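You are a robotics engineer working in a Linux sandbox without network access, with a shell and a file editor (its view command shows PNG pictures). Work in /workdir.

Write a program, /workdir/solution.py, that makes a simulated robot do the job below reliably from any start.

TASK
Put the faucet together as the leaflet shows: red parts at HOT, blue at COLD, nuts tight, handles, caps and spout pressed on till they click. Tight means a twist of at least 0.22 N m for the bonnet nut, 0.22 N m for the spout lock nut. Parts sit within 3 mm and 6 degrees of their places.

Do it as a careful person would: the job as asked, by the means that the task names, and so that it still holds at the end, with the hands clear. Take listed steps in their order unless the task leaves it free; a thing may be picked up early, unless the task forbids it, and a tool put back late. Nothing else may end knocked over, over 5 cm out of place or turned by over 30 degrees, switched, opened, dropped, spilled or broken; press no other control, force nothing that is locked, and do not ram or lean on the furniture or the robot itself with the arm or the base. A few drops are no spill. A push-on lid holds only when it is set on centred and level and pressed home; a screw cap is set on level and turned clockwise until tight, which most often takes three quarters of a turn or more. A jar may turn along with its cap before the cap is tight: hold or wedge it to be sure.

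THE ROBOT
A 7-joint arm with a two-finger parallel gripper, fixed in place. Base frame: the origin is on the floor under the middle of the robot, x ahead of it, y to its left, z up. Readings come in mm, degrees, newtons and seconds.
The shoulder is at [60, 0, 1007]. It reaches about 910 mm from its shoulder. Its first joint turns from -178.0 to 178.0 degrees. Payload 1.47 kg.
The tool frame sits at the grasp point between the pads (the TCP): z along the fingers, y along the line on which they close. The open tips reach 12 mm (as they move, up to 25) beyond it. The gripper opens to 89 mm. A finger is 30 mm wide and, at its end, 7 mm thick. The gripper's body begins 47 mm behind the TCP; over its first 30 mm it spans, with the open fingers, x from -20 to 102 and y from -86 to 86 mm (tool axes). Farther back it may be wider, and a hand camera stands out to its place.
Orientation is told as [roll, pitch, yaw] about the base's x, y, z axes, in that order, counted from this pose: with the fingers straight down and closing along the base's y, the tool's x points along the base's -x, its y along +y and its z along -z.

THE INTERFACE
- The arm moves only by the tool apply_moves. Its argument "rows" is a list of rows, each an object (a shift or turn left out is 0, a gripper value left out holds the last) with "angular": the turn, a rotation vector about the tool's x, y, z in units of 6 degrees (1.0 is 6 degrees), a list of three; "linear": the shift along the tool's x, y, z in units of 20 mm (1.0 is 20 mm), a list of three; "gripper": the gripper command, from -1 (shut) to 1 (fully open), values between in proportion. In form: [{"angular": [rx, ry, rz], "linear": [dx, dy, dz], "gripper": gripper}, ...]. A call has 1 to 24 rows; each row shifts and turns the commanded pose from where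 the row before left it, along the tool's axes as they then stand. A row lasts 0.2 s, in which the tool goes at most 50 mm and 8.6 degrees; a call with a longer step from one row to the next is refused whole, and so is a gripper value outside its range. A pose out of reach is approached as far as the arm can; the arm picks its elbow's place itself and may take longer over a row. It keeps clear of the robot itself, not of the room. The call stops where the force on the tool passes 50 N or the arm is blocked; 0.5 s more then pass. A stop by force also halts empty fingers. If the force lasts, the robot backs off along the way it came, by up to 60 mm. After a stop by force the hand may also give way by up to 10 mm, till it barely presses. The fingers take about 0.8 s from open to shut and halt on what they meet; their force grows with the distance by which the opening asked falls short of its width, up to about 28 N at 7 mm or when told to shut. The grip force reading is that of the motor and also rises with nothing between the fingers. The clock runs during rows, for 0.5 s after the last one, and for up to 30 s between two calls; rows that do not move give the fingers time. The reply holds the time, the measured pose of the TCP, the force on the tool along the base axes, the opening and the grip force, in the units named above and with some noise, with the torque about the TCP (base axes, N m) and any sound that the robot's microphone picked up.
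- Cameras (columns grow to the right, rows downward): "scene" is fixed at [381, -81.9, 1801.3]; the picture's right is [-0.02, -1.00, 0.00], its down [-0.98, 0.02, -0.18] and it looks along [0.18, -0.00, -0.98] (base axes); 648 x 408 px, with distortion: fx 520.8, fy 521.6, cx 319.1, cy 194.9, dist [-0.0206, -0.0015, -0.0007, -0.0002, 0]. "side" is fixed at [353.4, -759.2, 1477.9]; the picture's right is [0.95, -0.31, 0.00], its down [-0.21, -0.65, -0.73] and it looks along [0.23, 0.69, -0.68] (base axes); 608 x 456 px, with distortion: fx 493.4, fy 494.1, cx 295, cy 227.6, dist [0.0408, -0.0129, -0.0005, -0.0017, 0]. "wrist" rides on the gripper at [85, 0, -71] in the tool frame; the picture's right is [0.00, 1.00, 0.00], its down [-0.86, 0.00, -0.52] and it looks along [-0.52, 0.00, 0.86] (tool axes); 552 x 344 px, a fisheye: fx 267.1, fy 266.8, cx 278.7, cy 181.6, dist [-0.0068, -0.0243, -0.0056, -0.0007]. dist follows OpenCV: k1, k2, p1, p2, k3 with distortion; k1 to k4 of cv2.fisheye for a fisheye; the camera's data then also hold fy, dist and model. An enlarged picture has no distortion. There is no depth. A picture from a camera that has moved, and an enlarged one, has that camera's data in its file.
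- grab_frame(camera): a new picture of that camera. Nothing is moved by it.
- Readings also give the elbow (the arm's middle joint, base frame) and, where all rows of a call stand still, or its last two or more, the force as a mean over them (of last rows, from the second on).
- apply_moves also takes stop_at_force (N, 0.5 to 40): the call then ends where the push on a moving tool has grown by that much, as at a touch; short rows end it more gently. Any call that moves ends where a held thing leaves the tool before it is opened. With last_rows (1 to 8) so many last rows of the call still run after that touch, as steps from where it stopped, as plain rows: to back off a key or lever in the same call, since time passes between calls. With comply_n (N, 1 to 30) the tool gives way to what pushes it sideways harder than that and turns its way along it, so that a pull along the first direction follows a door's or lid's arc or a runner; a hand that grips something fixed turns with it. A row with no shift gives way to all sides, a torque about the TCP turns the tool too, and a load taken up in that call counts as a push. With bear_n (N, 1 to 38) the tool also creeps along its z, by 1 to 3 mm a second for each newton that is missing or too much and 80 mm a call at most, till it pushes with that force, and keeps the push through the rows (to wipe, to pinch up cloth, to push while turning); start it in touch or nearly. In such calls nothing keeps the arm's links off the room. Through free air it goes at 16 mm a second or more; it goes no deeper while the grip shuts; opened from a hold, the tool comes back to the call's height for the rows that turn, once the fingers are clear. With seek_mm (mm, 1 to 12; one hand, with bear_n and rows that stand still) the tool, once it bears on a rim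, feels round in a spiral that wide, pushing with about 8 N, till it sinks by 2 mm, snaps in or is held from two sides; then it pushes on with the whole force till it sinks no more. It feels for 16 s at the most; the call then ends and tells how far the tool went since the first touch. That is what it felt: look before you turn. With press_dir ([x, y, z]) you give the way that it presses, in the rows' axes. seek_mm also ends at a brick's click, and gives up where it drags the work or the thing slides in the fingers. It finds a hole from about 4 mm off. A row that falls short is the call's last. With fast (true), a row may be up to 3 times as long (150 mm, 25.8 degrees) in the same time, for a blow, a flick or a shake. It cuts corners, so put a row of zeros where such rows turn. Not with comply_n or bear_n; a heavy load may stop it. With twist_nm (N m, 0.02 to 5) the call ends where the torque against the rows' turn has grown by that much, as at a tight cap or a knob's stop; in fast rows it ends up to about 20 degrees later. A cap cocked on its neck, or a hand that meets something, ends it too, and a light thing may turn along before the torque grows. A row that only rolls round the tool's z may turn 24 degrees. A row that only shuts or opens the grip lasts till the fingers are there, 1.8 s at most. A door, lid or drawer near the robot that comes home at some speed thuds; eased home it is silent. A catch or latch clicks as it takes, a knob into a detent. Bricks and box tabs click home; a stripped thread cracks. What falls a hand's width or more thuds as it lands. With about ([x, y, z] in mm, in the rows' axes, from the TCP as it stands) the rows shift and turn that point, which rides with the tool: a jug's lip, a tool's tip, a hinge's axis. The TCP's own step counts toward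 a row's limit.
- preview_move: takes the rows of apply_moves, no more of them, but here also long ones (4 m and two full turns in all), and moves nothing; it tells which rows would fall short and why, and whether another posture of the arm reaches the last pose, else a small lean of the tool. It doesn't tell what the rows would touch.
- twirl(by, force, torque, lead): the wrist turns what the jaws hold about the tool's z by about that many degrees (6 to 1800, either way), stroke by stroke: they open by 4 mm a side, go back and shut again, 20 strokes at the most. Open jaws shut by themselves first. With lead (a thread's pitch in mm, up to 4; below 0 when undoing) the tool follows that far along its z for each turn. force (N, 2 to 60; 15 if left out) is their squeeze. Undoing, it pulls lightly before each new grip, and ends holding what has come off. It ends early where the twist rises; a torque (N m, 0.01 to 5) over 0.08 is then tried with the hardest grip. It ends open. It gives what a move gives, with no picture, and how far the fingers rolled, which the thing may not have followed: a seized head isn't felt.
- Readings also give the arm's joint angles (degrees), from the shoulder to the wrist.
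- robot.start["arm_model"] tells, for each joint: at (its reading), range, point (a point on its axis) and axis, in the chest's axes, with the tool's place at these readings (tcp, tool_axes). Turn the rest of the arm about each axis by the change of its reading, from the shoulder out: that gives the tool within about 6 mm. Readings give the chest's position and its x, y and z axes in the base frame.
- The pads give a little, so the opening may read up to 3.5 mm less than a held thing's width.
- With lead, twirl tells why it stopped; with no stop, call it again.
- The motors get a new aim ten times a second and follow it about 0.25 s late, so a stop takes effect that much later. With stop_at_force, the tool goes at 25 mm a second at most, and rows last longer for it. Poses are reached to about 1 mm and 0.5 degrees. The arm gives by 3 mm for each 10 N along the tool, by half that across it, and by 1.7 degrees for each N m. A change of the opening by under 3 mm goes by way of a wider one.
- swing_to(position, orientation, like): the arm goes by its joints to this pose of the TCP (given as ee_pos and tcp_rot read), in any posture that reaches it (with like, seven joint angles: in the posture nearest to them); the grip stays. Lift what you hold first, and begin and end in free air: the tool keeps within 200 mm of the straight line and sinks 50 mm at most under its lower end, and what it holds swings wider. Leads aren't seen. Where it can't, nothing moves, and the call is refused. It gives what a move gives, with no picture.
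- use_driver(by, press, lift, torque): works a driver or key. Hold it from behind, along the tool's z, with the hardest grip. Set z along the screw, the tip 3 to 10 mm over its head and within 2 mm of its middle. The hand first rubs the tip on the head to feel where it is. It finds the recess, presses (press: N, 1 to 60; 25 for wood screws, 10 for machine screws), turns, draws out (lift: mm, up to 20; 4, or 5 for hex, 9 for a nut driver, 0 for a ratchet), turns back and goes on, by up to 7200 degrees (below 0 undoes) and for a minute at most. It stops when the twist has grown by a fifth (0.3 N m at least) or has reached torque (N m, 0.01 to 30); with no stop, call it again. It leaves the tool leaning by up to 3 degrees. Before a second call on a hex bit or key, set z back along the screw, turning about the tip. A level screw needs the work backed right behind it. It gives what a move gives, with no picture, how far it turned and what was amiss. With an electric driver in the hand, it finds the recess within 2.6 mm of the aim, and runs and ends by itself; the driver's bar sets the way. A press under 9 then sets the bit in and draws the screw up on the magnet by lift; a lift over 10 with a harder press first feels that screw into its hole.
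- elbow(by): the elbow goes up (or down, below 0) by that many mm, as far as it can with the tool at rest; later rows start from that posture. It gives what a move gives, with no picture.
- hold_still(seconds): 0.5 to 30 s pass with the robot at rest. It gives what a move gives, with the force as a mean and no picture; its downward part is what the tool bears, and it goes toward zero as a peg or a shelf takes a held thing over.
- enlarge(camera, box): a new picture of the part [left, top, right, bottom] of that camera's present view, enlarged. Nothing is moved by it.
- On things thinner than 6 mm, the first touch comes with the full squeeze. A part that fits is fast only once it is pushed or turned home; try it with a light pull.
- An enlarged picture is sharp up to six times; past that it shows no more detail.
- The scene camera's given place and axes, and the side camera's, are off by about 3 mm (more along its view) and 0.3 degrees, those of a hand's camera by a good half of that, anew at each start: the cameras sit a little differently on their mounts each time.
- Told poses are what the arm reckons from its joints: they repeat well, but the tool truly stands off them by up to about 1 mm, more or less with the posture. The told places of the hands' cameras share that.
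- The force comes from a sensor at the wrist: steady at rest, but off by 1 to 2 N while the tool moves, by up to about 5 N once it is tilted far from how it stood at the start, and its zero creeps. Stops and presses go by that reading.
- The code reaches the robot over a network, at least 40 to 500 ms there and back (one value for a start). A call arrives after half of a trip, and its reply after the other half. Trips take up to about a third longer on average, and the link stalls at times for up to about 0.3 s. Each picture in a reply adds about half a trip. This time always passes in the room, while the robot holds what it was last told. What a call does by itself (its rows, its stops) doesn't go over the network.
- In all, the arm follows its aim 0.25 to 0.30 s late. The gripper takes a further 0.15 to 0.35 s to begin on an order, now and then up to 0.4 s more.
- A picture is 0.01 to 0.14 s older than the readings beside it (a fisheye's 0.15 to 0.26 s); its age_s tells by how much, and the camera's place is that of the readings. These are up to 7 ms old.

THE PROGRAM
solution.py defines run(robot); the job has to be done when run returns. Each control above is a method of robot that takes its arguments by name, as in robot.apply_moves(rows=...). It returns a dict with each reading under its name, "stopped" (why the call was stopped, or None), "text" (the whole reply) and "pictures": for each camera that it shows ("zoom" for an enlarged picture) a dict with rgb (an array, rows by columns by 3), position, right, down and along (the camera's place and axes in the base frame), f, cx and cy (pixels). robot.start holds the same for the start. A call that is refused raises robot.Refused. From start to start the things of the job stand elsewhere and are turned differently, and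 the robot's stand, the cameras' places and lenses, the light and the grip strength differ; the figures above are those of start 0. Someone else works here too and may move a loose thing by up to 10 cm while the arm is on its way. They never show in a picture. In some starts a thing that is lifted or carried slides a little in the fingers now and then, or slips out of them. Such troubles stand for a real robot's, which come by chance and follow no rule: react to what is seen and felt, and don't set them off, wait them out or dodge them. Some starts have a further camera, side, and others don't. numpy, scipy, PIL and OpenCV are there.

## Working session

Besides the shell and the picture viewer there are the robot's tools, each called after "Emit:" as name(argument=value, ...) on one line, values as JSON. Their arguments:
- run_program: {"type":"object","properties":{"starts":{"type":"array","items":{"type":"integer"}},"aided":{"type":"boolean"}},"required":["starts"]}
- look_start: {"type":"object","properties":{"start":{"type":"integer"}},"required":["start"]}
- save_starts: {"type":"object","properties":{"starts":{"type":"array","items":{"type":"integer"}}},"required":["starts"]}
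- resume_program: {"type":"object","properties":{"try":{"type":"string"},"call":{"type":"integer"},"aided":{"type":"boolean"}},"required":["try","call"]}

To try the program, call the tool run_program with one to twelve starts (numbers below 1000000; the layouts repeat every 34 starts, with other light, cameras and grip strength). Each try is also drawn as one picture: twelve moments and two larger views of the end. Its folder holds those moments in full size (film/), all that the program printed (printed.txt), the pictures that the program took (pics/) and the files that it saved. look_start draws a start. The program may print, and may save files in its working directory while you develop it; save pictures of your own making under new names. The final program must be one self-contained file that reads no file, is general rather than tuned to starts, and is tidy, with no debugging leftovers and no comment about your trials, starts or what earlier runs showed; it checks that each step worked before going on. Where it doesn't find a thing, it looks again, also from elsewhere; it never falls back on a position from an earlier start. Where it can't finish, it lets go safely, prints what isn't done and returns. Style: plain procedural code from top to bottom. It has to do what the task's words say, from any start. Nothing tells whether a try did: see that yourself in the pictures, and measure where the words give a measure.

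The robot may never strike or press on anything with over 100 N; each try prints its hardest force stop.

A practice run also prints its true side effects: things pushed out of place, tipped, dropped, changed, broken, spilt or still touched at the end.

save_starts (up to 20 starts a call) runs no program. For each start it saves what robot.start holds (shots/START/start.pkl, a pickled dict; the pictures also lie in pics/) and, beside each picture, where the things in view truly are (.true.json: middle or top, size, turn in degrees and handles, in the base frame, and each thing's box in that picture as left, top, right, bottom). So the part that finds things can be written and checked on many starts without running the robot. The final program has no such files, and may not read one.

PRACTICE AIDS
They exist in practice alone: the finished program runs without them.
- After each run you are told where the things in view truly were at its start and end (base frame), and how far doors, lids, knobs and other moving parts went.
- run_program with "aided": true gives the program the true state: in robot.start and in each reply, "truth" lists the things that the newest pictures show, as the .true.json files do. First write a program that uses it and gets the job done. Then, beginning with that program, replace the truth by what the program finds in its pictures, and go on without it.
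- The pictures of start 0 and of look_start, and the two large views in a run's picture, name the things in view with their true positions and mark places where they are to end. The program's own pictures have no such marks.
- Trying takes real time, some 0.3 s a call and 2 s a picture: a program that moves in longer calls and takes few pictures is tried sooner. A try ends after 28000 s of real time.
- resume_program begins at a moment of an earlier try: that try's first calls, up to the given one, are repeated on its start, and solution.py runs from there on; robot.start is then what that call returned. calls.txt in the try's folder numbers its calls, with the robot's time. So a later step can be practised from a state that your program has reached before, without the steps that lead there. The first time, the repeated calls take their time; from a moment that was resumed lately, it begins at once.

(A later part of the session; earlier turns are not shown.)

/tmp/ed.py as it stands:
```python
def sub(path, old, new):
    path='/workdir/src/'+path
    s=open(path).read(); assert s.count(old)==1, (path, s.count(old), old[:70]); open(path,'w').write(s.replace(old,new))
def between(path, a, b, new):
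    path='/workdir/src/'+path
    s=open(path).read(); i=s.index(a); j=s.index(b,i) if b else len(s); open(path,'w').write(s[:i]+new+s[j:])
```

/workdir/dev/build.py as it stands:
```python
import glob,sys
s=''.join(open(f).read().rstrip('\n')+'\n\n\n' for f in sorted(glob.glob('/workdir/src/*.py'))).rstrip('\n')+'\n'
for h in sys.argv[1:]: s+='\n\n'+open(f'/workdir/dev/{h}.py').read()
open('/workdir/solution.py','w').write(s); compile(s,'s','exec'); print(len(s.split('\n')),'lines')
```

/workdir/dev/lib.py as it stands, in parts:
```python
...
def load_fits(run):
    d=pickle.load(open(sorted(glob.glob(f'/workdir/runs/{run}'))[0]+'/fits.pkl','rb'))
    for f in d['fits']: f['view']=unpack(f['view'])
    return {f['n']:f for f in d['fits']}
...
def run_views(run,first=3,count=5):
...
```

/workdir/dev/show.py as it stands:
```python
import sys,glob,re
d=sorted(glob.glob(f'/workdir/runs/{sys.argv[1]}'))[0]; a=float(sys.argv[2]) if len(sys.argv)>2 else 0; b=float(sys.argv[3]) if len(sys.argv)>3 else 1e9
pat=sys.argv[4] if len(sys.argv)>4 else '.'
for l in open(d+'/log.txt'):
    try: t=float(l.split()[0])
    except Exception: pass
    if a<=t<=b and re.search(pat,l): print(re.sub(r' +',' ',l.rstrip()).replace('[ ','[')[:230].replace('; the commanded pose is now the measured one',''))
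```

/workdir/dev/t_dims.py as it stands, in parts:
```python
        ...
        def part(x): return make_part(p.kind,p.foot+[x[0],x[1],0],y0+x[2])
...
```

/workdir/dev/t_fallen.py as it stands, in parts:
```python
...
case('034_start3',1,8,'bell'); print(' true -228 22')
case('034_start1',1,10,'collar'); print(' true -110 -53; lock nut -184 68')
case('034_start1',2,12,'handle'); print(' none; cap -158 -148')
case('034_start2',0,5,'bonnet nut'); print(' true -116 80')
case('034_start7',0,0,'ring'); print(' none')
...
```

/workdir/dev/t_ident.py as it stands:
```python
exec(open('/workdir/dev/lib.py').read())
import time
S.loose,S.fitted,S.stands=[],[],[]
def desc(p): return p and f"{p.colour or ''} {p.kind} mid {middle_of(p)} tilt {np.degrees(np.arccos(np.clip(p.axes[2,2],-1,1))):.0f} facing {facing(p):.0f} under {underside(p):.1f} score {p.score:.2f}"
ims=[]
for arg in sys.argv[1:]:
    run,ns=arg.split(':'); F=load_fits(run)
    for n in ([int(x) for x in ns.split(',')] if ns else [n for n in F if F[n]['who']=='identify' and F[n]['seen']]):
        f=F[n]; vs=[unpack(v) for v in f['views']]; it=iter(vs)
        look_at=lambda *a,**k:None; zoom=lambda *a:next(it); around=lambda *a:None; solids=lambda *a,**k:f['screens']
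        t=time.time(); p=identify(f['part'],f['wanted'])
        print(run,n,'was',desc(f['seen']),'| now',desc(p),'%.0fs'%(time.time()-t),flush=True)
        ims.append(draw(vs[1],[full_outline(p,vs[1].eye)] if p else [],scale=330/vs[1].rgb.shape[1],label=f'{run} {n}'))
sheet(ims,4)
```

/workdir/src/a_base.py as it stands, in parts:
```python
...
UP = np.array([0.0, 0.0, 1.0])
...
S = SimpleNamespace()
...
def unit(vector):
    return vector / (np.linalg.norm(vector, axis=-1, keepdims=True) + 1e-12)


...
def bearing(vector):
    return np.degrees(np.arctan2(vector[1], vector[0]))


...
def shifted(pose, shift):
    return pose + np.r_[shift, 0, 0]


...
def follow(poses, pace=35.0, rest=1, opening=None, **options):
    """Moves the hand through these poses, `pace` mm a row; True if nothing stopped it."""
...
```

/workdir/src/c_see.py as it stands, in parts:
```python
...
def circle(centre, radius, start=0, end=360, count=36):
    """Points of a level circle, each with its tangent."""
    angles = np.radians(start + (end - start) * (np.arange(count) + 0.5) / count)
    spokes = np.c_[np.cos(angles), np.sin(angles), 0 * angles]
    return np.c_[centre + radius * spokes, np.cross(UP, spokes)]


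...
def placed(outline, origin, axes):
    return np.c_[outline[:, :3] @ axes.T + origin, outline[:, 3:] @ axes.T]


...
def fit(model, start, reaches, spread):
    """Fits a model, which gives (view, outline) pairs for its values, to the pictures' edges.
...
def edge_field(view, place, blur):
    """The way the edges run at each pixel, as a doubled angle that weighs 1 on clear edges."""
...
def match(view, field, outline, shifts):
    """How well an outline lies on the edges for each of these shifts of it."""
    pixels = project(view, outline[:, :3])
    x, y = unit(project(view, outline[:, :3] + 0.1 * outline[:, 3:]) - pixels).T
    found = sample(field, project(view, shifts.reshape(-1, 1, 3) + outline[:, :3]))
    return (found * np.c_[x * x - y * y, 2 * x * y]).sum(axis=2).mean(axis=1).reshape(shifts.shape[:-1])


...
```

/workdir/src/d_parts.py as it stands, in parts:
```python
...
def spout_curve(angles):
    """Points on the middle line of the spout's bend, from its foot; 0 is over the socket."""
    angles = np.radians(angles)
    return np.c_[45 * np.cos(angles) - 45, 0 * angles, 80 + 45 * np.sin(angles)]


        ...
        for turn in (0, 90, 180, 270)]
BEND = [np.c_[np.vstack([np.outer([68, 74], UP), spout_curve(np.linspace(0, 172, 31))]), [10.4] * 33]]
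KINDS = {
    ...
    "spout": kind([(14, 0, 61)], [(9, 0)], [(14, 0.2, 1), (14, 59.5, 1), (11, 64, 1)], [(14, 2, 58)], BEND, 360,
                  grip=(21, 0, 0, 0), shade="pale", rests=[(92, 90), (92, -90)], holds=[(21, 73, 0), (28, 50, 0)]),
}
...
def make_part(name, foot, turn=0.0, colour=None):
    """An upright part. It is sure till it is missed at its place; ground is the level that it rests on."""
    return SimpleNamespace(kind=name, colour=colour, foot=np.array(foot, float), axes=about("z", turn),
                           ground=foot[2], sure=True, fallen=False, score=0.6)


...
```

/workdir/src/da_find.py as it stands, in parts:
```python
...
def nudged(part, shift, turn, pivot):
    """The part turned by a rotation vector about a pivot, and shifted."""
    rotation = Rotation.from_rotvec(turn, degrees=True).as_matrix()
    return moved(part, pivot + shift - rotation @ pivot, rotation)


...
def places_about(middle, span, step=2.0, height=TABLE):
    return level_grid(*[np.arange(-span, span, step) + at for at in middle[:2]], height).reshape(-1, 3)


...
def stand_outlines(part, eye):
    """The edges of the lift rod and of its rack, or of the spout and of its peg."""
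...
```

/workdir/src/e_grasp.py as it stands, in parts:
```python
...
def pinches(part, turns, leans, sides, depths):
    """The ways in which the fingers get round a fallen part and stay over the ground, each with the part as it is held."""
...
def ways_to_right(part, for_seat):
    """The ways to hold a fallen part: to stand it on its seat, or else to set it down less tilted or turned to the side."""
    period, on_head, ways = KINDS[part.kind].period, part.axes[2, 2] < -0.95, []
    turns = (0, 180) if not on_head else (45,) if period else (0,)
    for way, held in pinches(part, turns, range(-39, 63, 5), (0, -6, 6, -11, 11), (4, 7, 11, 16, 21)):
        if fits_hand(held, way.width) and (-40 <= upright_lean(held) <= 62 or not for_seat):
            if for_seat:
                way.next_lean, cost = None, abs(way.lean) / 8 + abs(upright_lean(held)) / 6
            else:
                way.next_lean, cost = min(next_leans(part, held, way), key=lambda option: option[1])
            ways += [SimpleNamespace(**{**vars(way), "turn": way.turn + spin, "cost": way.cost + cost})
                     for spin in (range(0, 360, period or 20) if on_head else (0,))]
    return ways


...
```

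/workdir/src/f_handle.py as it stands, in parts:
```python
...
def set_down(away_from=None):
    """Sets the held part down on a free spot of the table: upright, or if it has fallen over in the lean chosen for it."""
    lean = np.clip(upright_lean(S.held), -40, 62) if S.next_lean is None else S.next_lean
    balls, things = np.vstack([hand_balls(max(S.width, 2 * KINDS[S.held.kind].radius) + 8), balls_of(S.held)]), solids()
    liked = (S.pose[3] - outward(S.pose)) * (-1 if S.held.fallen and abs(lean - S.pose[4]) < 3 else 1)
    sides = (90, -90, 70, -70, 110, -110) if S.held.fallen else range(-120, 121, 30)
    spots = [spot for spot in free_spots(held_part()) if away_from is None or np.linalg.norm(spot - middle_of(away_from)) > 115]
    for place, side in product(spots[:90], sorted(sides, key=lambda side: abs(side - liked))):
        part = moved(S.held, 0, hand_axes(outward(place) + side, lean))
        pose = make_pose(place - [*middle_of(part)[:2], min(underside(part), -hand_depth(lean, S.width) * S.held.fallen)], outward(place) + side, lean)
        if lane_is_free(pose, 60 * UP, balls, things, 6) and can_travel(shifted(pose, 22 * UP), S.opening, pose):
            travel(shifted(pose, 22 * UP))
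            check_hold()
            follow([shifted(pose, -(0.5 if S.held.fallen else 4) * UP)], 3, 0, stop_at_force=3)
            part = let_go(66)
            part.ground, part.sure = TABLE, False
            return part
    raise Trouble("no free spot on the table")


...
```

```bash
cd /workdir; cp src/d_parts.py /tmp/d_keep.py; sed -i 's/80 + 45 \* np.sin/78.2 + 45 * np.sin/; s/\[10.4\] \* 33/[10.5] * 33/; s/np.outer(\[68, 74\], UP)/np.outer([66, 72], UP)/' src/d_parts.py; (OMP_NUM_THREADS=1 python3 dev/t_ident.py 035_start14:107,113 2>&1 | cut -c1-260 &) ; OMP_NUM_THREADS=1 python3 dev/t_ident.py 036_start13:1 035_start8:106 2>&1 | cut -c1-260
cat > /tmp/t_sp2.py <<'EOF'
exec(open('/workdir/dev/lib.py').read())
for run in ('035_start9','033_start35','035_start13','034_start4'):
    V=run_views(run,3,5); F=load_fits(run); cl=[f for f in F.values() if f['who']=='look_closely' and f['part'].kind=='spout'][:1]
    if not cl: continue
    p0=cl[0]['seen']; vs=[V[4],V[3],cl[0]['view']]
    def outl(v,eye):
        p=nudged(p0,v[:3],[0,0,v[3]],p0.foot); r,R,zc,rs,hs=v[4:]; e=(eye-p.foot)@p.axes
        a=np.radians(np.linspace(10,165,40)); c=np.c_[R*np.cos(a)-R,0*a,zc+R*np.sin(a)]
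        across=np.cross(unit(np.gradient(c,axis=0)),unit(c-e)); sides=[c+s*unit(across)*r for s in(1,-1)]
        b=bearing(e)
        return placed(np.vstack([np.c_[s,unit(np.gradient(s,axis=0))] for s in sides]+[circle([0,0,0],23.9,-125,125,40)]),p.foot,p.axes)
    v,share=fit(lambda v:[(w,outl(v,w.eye)) for w in vs],np.r_[np.zeros(4),10,45,80,14,61],(3,2,1.2,1),np.array([5,5,.01,5,3,5,5,2,5.]))
    print(run,p0.foot,v,share)
EOF
python3 /tmp/t_sp2.py; for r in 035_start9 033_start35 034_start4; do python3 dev/show.py $r | sed -n '/STEP spout/,$p' | grep "lower\|fit\|ease" | cut -c1-150; done
```

```text
036_start13 1 was  spout mid [-146.6  -147.91  753.01] tilt 91 facing 104 under 739.9 score 0.54 | now  spout mid [-143.87 -144.86  753.97] tilt 93 facing 116 under 740.0 score 0.70 19s
035_start8 106 was  spout mid [  50.17 -276.44  754.87] tilt 91 facing -162 under 740.0 score 0.49 | now None 19s
035_start14 107 was  spout mid [ -88.   -132.25  754.55] tilt 93 facing -149 under 740.1 score 0.54 | now  spout mid [ -89.32 -138.18  753.78] tilt 93 facing -172 under 740.0 score 0.70 20s
035_start14 113 was  spout mid [ -88.43 -130.85  753.54] tilt 93 facing -149 under 740.0 score 0.54 | now  spout mid [ -88.65 -138.46  753.43] tilt 93 facing -173 under 740.0 score 0.70 19s
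035_start9 [  54.34 -250.17  748.  ] [ 0.16  0.35  0.    0.46  9.23 43.16 97.32 14.   61.  ] 0.5361111111111111
033_start35 [  55.73 -249.29  748.  ] [-1.1   0.51 -0.   -0.4  10.58 46.27 68.91 14.   61.  ] 0.5527777777777778
035_start13 [  55.57 -249.67  748.  ] [ 0.02 -0.07  0.    0.05 10.18 45.26 78.85 14.   61.  ] 0.5416666666666666
034_start4 [  54.69 -249.71  748.  ] [-0.01  0.26 -0.   -0.92 10.68 44.88 78.3  14.   61.  ] 0.4361111111111111
 1094 fit 95 look_closely spout at [54.3 -250.2 748. ] d [-0. -0.4 0. ] rot [0. 0. -0.5] share 0.88 n 78
 1109 ease left 0.3 push [-0.1 -0.1 -2.7]
 1120 fit 96 fitted spout at [-0.7 0.3 872.7] d [0.1 -0.3 -0.3] rot [0. -0.2 -0. ] share 0.88 n 40
 1120 fit 97 fitted spout at [-0.2 0.2 870.8] d [0.3 -0.2 -0.1] rot [0. -0. -0.] share 0.85 n 40
 1120 fit 98 fitted spout at [-0.9 0.2 869.6] d [0. -0.2 -0.3] rot [0. -0.2 0. ] share 0.85 n 40
 1120 fit 99 fitted spout at [0.1 0.3 873.8] d [0.2 -0.3 -0.2] rot [0. -0.1 -0. ] share 0.85 n 40
 1120 fit 100 fitted spout at [1.8 0.1 868.1] d [0. -0.2 -0.2] rot [0. -0.1 -0. ] share 0.82 n 40
 1126 lower 4 gap -1.0 F [4.8 0.6 -2.9] xy [0.9 0.2] click
 1133 fit 101 seen_on_mate spout at [0.6 0.3 828.3] d [0.6 0.3 0.3] rot [0. 0. -0.2] share 0.84 n 104
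 1135 END real 668 calls 367 fitted 17
 917 fit 75 look_closely spout at [55.7 -249.3 748. ] d [0.1 0.3 0. ] rot [0. 0. 0.4] share 0.81 n 78
 932 ease left 0.1 push [-0.3 -0.3 -2.6]
 943 fit 76 fitted spout at [0.9 -0.6 871.9] d [-1.2 0.2 -0.7] rot [-0. -0.7 -0. ] share 0.54 n 39
 943 fit 77 fitted spout at [7.7 -0.3 863.4] d [0.5 -0. 0.4] rot [-0. 0.1 0. ] share 0.55 n 40
 943 fit 78 fitted spout at [10.2 -0.6 856. ] d [0.5 0.2 0.4] rot [-0. 0.2 0. ] share 0.72 n 40
 943 fit 79 fitted spout at [7.7 0.4 865.6] d [0.6 -0.8 0.2] rot [0.1 0.2 0. ] share 0.55 n 40
 943 fit 80 fitted spout at [9.8 -0.4 857.9] d [0.1 0. 0.2] rot [-0. 0. -0.] share 0.68 n 40
 943 fit 81 fitted spout at [5.4 0.4 871. ] d [0.9 -0.8 0.4] rot [0.1 0.3 -0. ] share 0.62 n 40
 950 lower 4 gap -1.6 F [4. -2.2 -2.1] xy [1.1 0. ] click
 956 fit 82 seen_on_mate spout at [0.8 0.5 829.6] d [0.8 0.5 1.6] rot [0. 0. -0.2] share 0.95 n 104
 959 END real 1123 calls 293 fitted 17
 1018 fit 86 look_closely spout at [54.7 -249.7 748. ] d [0.3 -0.1 0. ] rot [0. 0. 0.3] share 0.89 n 76
 1034 ease left -0.6 push [-0.6 -0.1 -3.1]
 1046 fit 87 fitted spout at [0.8 0.6 873.2] d [1.3 -0.2 0.5] rot [0.2 0.9 0. ] share 0.93 n 60
 1046 fit 88 fitted spout at [0.9 0.6 873.2] d [0.4 -0.2 0.2] rot [0.1 0.5 0. ] share 0.90 n 61
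 1046 fit 89 fitted spout at [0.9 0.6 872.9] d [0.5 -0.2 -0.1] rot [0.1 0.4 0. ] share 0.82 n 61
 1046 fit 90 fitted spout at [0.8 0.6 873. ] d [-1.4 -0.3 -0.6] rot [0.2 -1.5 -0. ] share 0.94 n 62
 1046 fit 91 fitted spout at [-3.8 0.2 871.8] d [-0.2 0.1 -0.4] rot [-0.1 -0.4 0. ] share 0.90 n 60
 1054 lower 4 gap -0.7 F [-1.3 -1.2 -1.3] xy [-0.2 0.2]
 1057 lower 11 gap -1.8 F [2.1 -0.1 -1.6] xy [1.8 0.1] click
 1058 lower 3 gap -1.9 F [3.4 0. -1.1] xy [0.7 0. ] click
 1066 fit 92 seen_on_mate spout at [0.1 -0.4 826.5] d [0.1 -0.4 -1.5] rot [0. 0. -0.4] share 0.61 n 142
 1069 END real 709 calls 328 fitted 17
```

```bash
cd /workdir; cat > /tmp/t_st.py <<'EOF'
exec(open('/workdir/dev/lib.py').read())
MID=[(60, 250), (-150, 215), (-150, 0), (-150, -215), (50, -250)]
new=spout_curve
for run in ('035_start9','033_start35','035_start13','034_start4','035_start15','034_start1','034_start2','035_start11'):
    V=run_views(run,3,5); out=[]
    for dz in (1.8,0):
        spout_curve=lambda a: new(a)+dz*UP
        opts=[]
        for m,view in list(zip(MID,V))[3:]:
            m=np.r_[m,760]; feet,part=places_about(m,140,2.0,748),make_part('spout',[*m[:2],748]); field=edge_field(view,m,1.5)
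            sc=np.min([match(view,field,o,feet-part.foot) for o in stand_outlines(part,view.eye)],axis=0); opts.append((round(float(sc.max()),2),feet[sc.argmax()][:2].tolist()))
        out.append(opts)
    print(run,out)
EOF
python3 /tmp/t_st.py; python3 dev/build.py hooks resumed
```

```text
035_start9 [[(0.38, [-202.0, -179.0]), (0.7, [52.0, -252.0])], [(0.38, [-202.0, -179.0]), (0.7, [52.0, -252.0])]]
033_start35 [[(0.41, [-198.0, -179.0]), (0.68, [54.0, -248.0])], [(0.41, [-200.0, -179.0]), (0.68, [54.0, -248.0])]]
035_start13 [[(0.29, [-66.0, -305.0]), (0.81, [58.0, -250.0])], [(0.29, [-66.0, -305.0]), (0.81, [58.0, -250.0])]]
034_start4 [[(0.38, [-192.0, -179.0]), (0.81, [54.0, -248.0])], [(0.38, [-192.0, -179.0]), (0.81, [54.0, -248.0])]]
035_start15 [[(0.45, [-146.0, -287.0]), (0.79, [52.0, -250.0])], [(0.45, [-146.0, -287.0]), (0.79, [52.0, -250.0])]]
034_start1 [[(0.32, [-200.0, -179.0]), (0.69, [52.0, -250.0])], [(0.32, [-196.0, -179.0]), (0.69, [52.0, -250.0])]]
034_start2 [[(0.32, [-236.0, -237.0]), (0.81, [54.0, -248.0])], [(0.32, [-236.0, -237.0]), (0.81, [54.0, -248.0])]]
035_start11 [[(0.3, [-106.0, -247.0]), (0.78, [56.0, -248.0])], [(0.31, [-106.0, -247.0]), (0.79, [56.0, -248.0])]]
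1887 lines
```

Emit:
resume_program(try="035_start13", call=576)

```text
start 13: the program ran to its end; ended at 1586 s after 100 calls; force stops 0; side effects: none; picture: runs/037_start13/film.png
truly, at the start (base frame, mm): base ring middle [294.0, 242.0, 744.0], turned -59.0 degrees; base ring middle [441.0, 181.0, 744.0], turned 21.0 degrees; base ring middle [576.0, -16.0, 744.0], turned 178.0 degrees; red cartridge middle [396.0, 280.0, 771.0], turned 57.0 degrees; tall trim bell middle [405.0, 433.0, 757.0], turned -54.0 degrees; blue cartridge middle [326.0, 372.0, 771.0], turned 111.0 degrees; tall trim bell middle [517.0, 46.0, 757.0], turned 54.0 degrees; low spout collar middle [509.0, 227.0, 751.0], turned -42.0 degrees; lift rod middle [421.0, 534.0, 805.0], turned -45.0 degrees; bonnet nut middle [372.0, 217.0, 751.0], turned 30.0 degrees; cross handle middle [264.0, 410.0, 753.0], turned -58.0 degrees; red index cap middle [426.0, 338.0, 747.0], turned -148.0 degrees; bonnet nut middle [475.0, 110.0, 751.0], turned -44.0 degrees; cross handle middle [573.0, 107.0, 753.0], turned -53.0 degrees; blue index cap middle [523.0, 141.0, 747.0], turned -111.0 degrees; spout lock nut middle [454.0, 267.0, 746.0], turned -45.0 degrees
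truly, at the end (base frame, mm): base ring middle [555.0, 315.0, 802.0], turned -73.0 degrees; base ring middle [483.0, 387.0, 802.0], turned 37.0 degrees; base ring middle [626.0, 243.0, 802.0], turned -152.0 degrees; red cartridge middle [484.0, 387.0, 829.0], turned 60.0 degrees; tall trim bell middle [483.0, 386.0, 823.0], turned -70.0 degrees; blue cartridge middle [626.0, 243.0, 829.0], turned 80.0 degrees; tall trim bell middle [626.0, 243.0, 823.0], turned 72.0 degrees; low spout collar middle [555.0, 315.0, 817.0], turned -37.0 degrees; lift rod middle [582.0, 341.0, 813.0], turned -68.0 degrees; cross handle middle [483.0, 387.0, 859.0], turned -45.0 degrees; red index cap middle [483.0, 387.0, 874.0], turned -136.0 degrees; cross handle middle [627.0, 243.0, 859.0], turned -43.0 degrees; blue index cap middle [627.0, 243.0, 874.0], turned -106.0 degrees; faucet spout middle [435.0, 199.0, 753.0], turned 155.0 degrees; faucet leaflet middle [677.0, 438.0, 873.0], turned -44.0 degrees
```

```bash
cd /workdir; python3 dev/show.py 037_start13 | grep -v " fit " | cut -c1-220 | head -30
```

```text
 1327 identify 1 spout mid [-144. -145. 754.] tilt 92 facing 117 under 740.0 score 0.60 -> spout mid [-143.7 -144.9 753.7] tilt 93 facing 116 under 740.0 score 0.70 36s
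 1327 pick spout [-76.8 -181. 757.5] pose [-101.7 -129. 768.8 -64.4 61. ] side -11 slack 8 spout mid [-143.7 -144.9 753.7] tilt 93 facing 116 under 740.0 score 0.70 depth 16 hold (28, 55, 0) next None
 1362 picked open 28.0 grip 22.4 held [18. 0. 55.9] j [97.4, 80.2, -60.4, 115.1, 151.0, -3.4, -56.2]
 1371 RESULT (28, 55, 180, -11, 16) 9 lean -31.84984362946179 -> -43.87818055841093 [18. 0. 55.9] [29.4 -0.4 57.9] 26.8
 1382 set down spout mid [-165.3 -9.4 785.2] tilt 105 facing 92 under 759.1 score 0.70 pose [-122.9 55. 836.1 -88.5 61. ] j [134.7, 89.3, -79.7, 126.4, 35.8, 52.2, 78.1]
 1388 swing from [111.9, -37.6, -57.2, 115.8, -30.8, 87.4, 27.7]
 1390 swung True [26.7, -13.0, 0.5, 113.7, 0.0, 79.5, -5.4]
 1404 identify 10 spout mid [-165.3 -9.4 785.2] tilt 105 facing 92 under 759.1 score 0.70 -> spout mid [-170.8 -15.3 753.7] tilt 93 facing 87 under 740.0 score 0.71 24s
 1404 pick spout [-129.7 -79.3 757.5] pose [-124.9 4.3 772.4 -93.4 61. ] side -11 slack 13 spout mid [-170.8 -15.3 753.7] tilt 93 facing 87 under 740.0 score 0.71 depth 7 hold (21, 73, 0) next None
 1435 picked open 21.2 grip 22.4 held [28. -0.2 80.3] j [-59.9, -76.0, 113.1, 125.2, 15.9, 40.1, 97.6]
 1443 RESULT (21, 73, 180, -11, 7) 18 lean -32.089850529702844 -> -35.96779474946518 [28. -0.2 80.3] [32.7 -0.3 77.9] 20.8
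 1455 set down spout mid [-164.6 0.7 756.9] tilt 97 facing 93 under 738.8 score 0.71 pose [-125.5 83. 806.6 -86.9 61. ] j [-47.4, -73.1, 108.9, 126.7, 13.9, 45.7, 97.7]
 1460 swing from [20.2, -17.2, 15.8, 118.6, 5.0, 78.0, -4.7]
 1462 swung True [25.9, -13.2, 1.0, 113.9, 0.4, 79.3, -5.7]
 1475 identify 19 spout mid [-164.6 0.7 756.9] tilt 97 facing 93 under 738.8 score 0.71 -> spout mid [-165.9 0.9 753.3] tilt 92 facing 91 under 740.0 score 0.72 25s
 1475 pick spout [-120.2 -60. 756.9] pose [-120.7 -9.7 772.8 90.8 -39. ] side 11 slack 8 spout mid [-165.9 0.9 753.3] tilt 92 facing 91 under 740.0 score 0.72 depth 11 hold (28, 50, 0) next None
 1500 picked open 28.0 grip 21.7 held [-28.8 -0.3 44.5] j [28.8, 23.4, 13.6, 126.8, -64.6, 50.6, -41.7]
 1508 RESULT (28, 50, 0, 11, 11) 27 lean 53.28084820907112 -> 79.42024009066293 [-28.8 -0.3 44.5] [-40.2 -1. 29.6] 26.8
 1518 set down spout mid [-164.6 -19.7 795.8] tilt 118 facing 91 under 756.0 score 0.72 pose [-119.5 18.8 874.8 90.4 -39. ] j [29.6, 9.3, 18.2, 127.3, -51.4, 58.6, -53.8]
 1536 identify 28 spout mid [-164.6 -19.7 795.8] tilt 118 facing 91 under 756.0 score 0.72 -> spout mid [-164.9 -45.9 753.6] tilt 93 facing 92 under 740.0 score 0.70 27s
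 1536 pick spout [-117.9 -105.7 757.5] pose [-120.6 -40.9 769. -87.9 61. ] side -6 slack 8 spout mid [-164.9 -45.9 753.6] tilt 93 facing 92 under 740.0 score 0.70 depth 7 hold (28, 52, 0) next None
 1567 picked open 28.0 grip 22.3 held [21.3 -0.3 62.4] j [-63.5, -78.1, 113.9, 129.9, 19.8, 27.1, 91.2]
 1574 RESULT (28, 52, 180, -6, 7) 36 lean -31.819665720722053 -> -33.27306602364694 [21.3 -0.3 62.4] [23.2 -0.3 61.4] 26.8
 1586 set down spout mid [-165.3 0.2 769.3] tilt 94 facing 93 under 754.4 score 0.70 pose [-123.9 63.9 816.1 -86.8 60.8] j [-48.3, -73.3, 107.4, 128.4, 15.1, 43.5, 94.7]
 1586 END real 251 calls 70 fitted 16
```

```bash
cd /workdir; grep -n "stop\| ~ " runs/037_start13/log.txt | cut -c1-250 | head; grep -h "set down" runs/03[345]*/log.txt | sed -E 's/.*set down (.*) mid.*tilt ([0-9]+).*under ([0-9.]+).*/\1 \2 \3/' | tr '\n' ';'; awk '$2>1570' runs/037_start13/calls.txt | head -20 | tr '\n' ';'
```

```text
 ring 0 741.1; ring 1 741.2;blue cap 0 739.6; collar 101 739.0; collar 0 739.2; bonnet nut 90 742.2; bonnet nut 0 741.6; handle 0 739.8;red cartridge 0 749.8; bell 0 742.8; bell 0 738.8;red cap 18 740.3;red cartridge 18 741.2; bonnet nut 0 750.1;red cap 120 740.5;red cap 18 740.4; spout 0 741.7;red cartridge 0 740.3; handle 0 739.7;red cartridge 91 739.9;red cartridge 0 740.0; bell 0 753.5;blue cartridge 0 741.7;668 1573.9 s apply_moves;669 1574.0 s enlarge;670 1574.4 s grab_frame;671 1574.6 s preview_move;672 1580.2 s apply_moves;673 1581.0 s apply_moves;674 1582.7 s apply_moves;675 1584.2 s apply_moves;676 1586.4 s apply_moves;
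```

```bash
cd /workdir; cat > /tmp/e6.py <<'EOF'
exec(open('/tmp/ed.py').read())
sub('d_parts.py','holds=[(21, 73, 0), (28, 50, 0)]','holds=[(28, 52, 0)]')
sub('e_grasp.py','''    for way, held in pinches(part, turns, range(-39, 63, 5), (0, -6, 6, -11, 11), (4, 7, 11, 16, 21)):
''','''    sides, depths = (0, -6, 6, -11, 11), (4, 7, 11, 16, 21)
    if part.kind == "spout":
        turns, sides, depths = (180,), (0, -6), (7,)
    for way, held in pinches(part, turns, range(-39, 63, 5), sides, depths):
''')
sub('f_handle.py','''            follow([shifted(pose, -(0.5 if S.held.fallen else 4) * UP)], 3, 0, stop_at_force=3)
''','''            for force in (3, 5, 7):
                if S.tcp[2] > pose[2] + 2.5:
                    follow([shifted(pose, -(0.5 if S.held.fallen else 4) * UP)], 3, 0, stop_at_force=force)
''')
EOF
python3 /tmp/e6.py; (OMP_NUM_THREADS=1 python3 dev/t_crowd.py 5 10 spout | cut -c1-170 &) ; OMP_NUM_THREADS=1 python3 dev/t_crowd.py 6 16 cap cartridge bell rod | cut -c1-170; sleep 5
```

```text
0 spout 92 at [-128.  -53.] f 16: [spou t180 L1 w28/28] ->92 [spou t180 L61 w28/28] OK 1s
16 spout 92 at [-129.  124.] f -139: [spou t180 L61 w28/28] OK 0s
13 spout 92 at [-119.   76.] f -23: [spou t180 L1 w28/28] ->92 [spou t180 L61 w28/28] OK 1s
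19 spout 92 at [-100.   28.] f 163: [spou t180 L61 w28/28] OK 0s
8 spout 92 at [-122.  175.] f 7: [spou ASKEW t0 L0 w28/28] ->92 [spou t180 L61 w28/28] OK 2s
9 spout 92 at [   8. -249.] f -171: [spou ASKEW t165 L50 w28/44] ->92 [spou t180 L61 w28/28] OK 2s
18 spout 92 at [-124.  165.] f 5: [spou ASKEW t0 L0 w28/28] ->92 [spou t180 L61 w28/28] OK 2s
8 spout 92 at [  -2. -237.] f 110: [spou t180 L56 w28/28] OK 0s
6 spout 92 at [-119.  -24.] f 62: [spou t180 L61 w28/28] OK 0s
8 spout 92 at [-109.   90.] f 176: [spou t180 L61 w28/28] OK 0s
10 cartridge 90 at [-131.  -73.] f -5: [cart ASKEW t315 L0 w8/20] ->90 [cart t180 L51 w18/18] ->0 [cart t30 L0 w8/8] OK 7s
12 cap 46 at [-63.  53.] f 76: [cap ASKEW t285 L0 w17.6/18] ->46 [cap t0 L-4 w17.6/18] ->0 [cap t105 L0 w17.6/17.6] OK 5s
8 cartridge 90 at [-145.  163.] f -62: [cart ASKEW t15 L0 w8/12] ->90 [cart t180 L61 w18/18] ->0 [cart t315 L0 w8/8] OK 7s
19 cap 46 at [ -24. -174.] f -17: [cap t90 L0 w17.6/17.6] ->0 FAIL there is no room to take the cap 7s
16 bell 97 at [  11. -222.] f -152: [bell ASKEW t105 L40 w44.5/61] ->97 [bell t0 L-19 w44.5/44] ->0 [bell t75 L0 w44.5/44.5] OK 17s
19 cartridge 90 at [-88. 216.] f -105: [cart t0 L-39 w8/17] ->0 [cart t345 L0 w8/8] OK 1s
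8 cartridge 0 at [-210. -163.] f -160: [cart t120 L0 w8/8] OK 0s
6 rod 87.6 at [-66. 218.] f -17: [rod t0 L1 w15/15] ->87.6 [rod t0 L-39 w15/15] OK 1s
18 bell 97 at [-151. -199.] f 21: [bell t0 L-19 w44.5/44] ->0 [bell t285 L0 w44.5/44.5] OK 4s
11 cartridge 90 at [ -82. -140.] f -75: [cart t0 L1 w18/18] ->90 [cart t0 L-34 w18/18] ->0 [cart t30 L0 w8/8] OK 3s
9 rod 87.6 at [-134.  211.] f -162: [rod t180 L51 w15/15] OK 0s
18 cap 90 at [-58. -23.] f 168: [cap t180 L61 w17.6/18] ->0 [cap t120 L0 w17.6/17.6] OK 1s
7 cap 46 at [-62.  13.] f -78: [cap ASKEW t90 L0 w17.6/18] ->46 [cap t180 L41 w17.6/18] ->0 [cap t210 L0 w17.6/17.6] OK 5s
14 rod 87.6 at [-78. 104.] f -68: [rod ASKEW t60 L0 w15/67] ->87.6 [rod t180 L61 w15/15] OK 3s
1 cartridge 0 at [-177.  -76.] f -107: [cart t75 L0 w8/8] OK 0s
11 rod 87.6 at [-87. 256.] f 50: [rod t180 L51 w15/15] OK 0s
```

```bash
cd /workdir; python3 dev/build.py hooks; cat > dev/sumrun.py <<'EOF'
import sys,glob,re
for d in sorted(glob.glob(f'/workdir/runs/{sys.argv[1]}_*'),key=lambda d:int(d.split('start')[1])):
    try: L=open(d+'/log.txt').read().split('\n')
    except Exception: print(d,'no log'); continue
    P=open(d+'/printed.txt').read().strip().split('\n')
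    print(d.split('/')[-1],'|',re.sub(r' +',' ',[l for l in L if 'END' in l][-1]) if any('END' in l for l in L) else 'no end','| thuds',sum('thud' in l for l in L),'|',' / '.join(p[:90] for p in P)[:520])
EOF
```

```text
1858 lines
```

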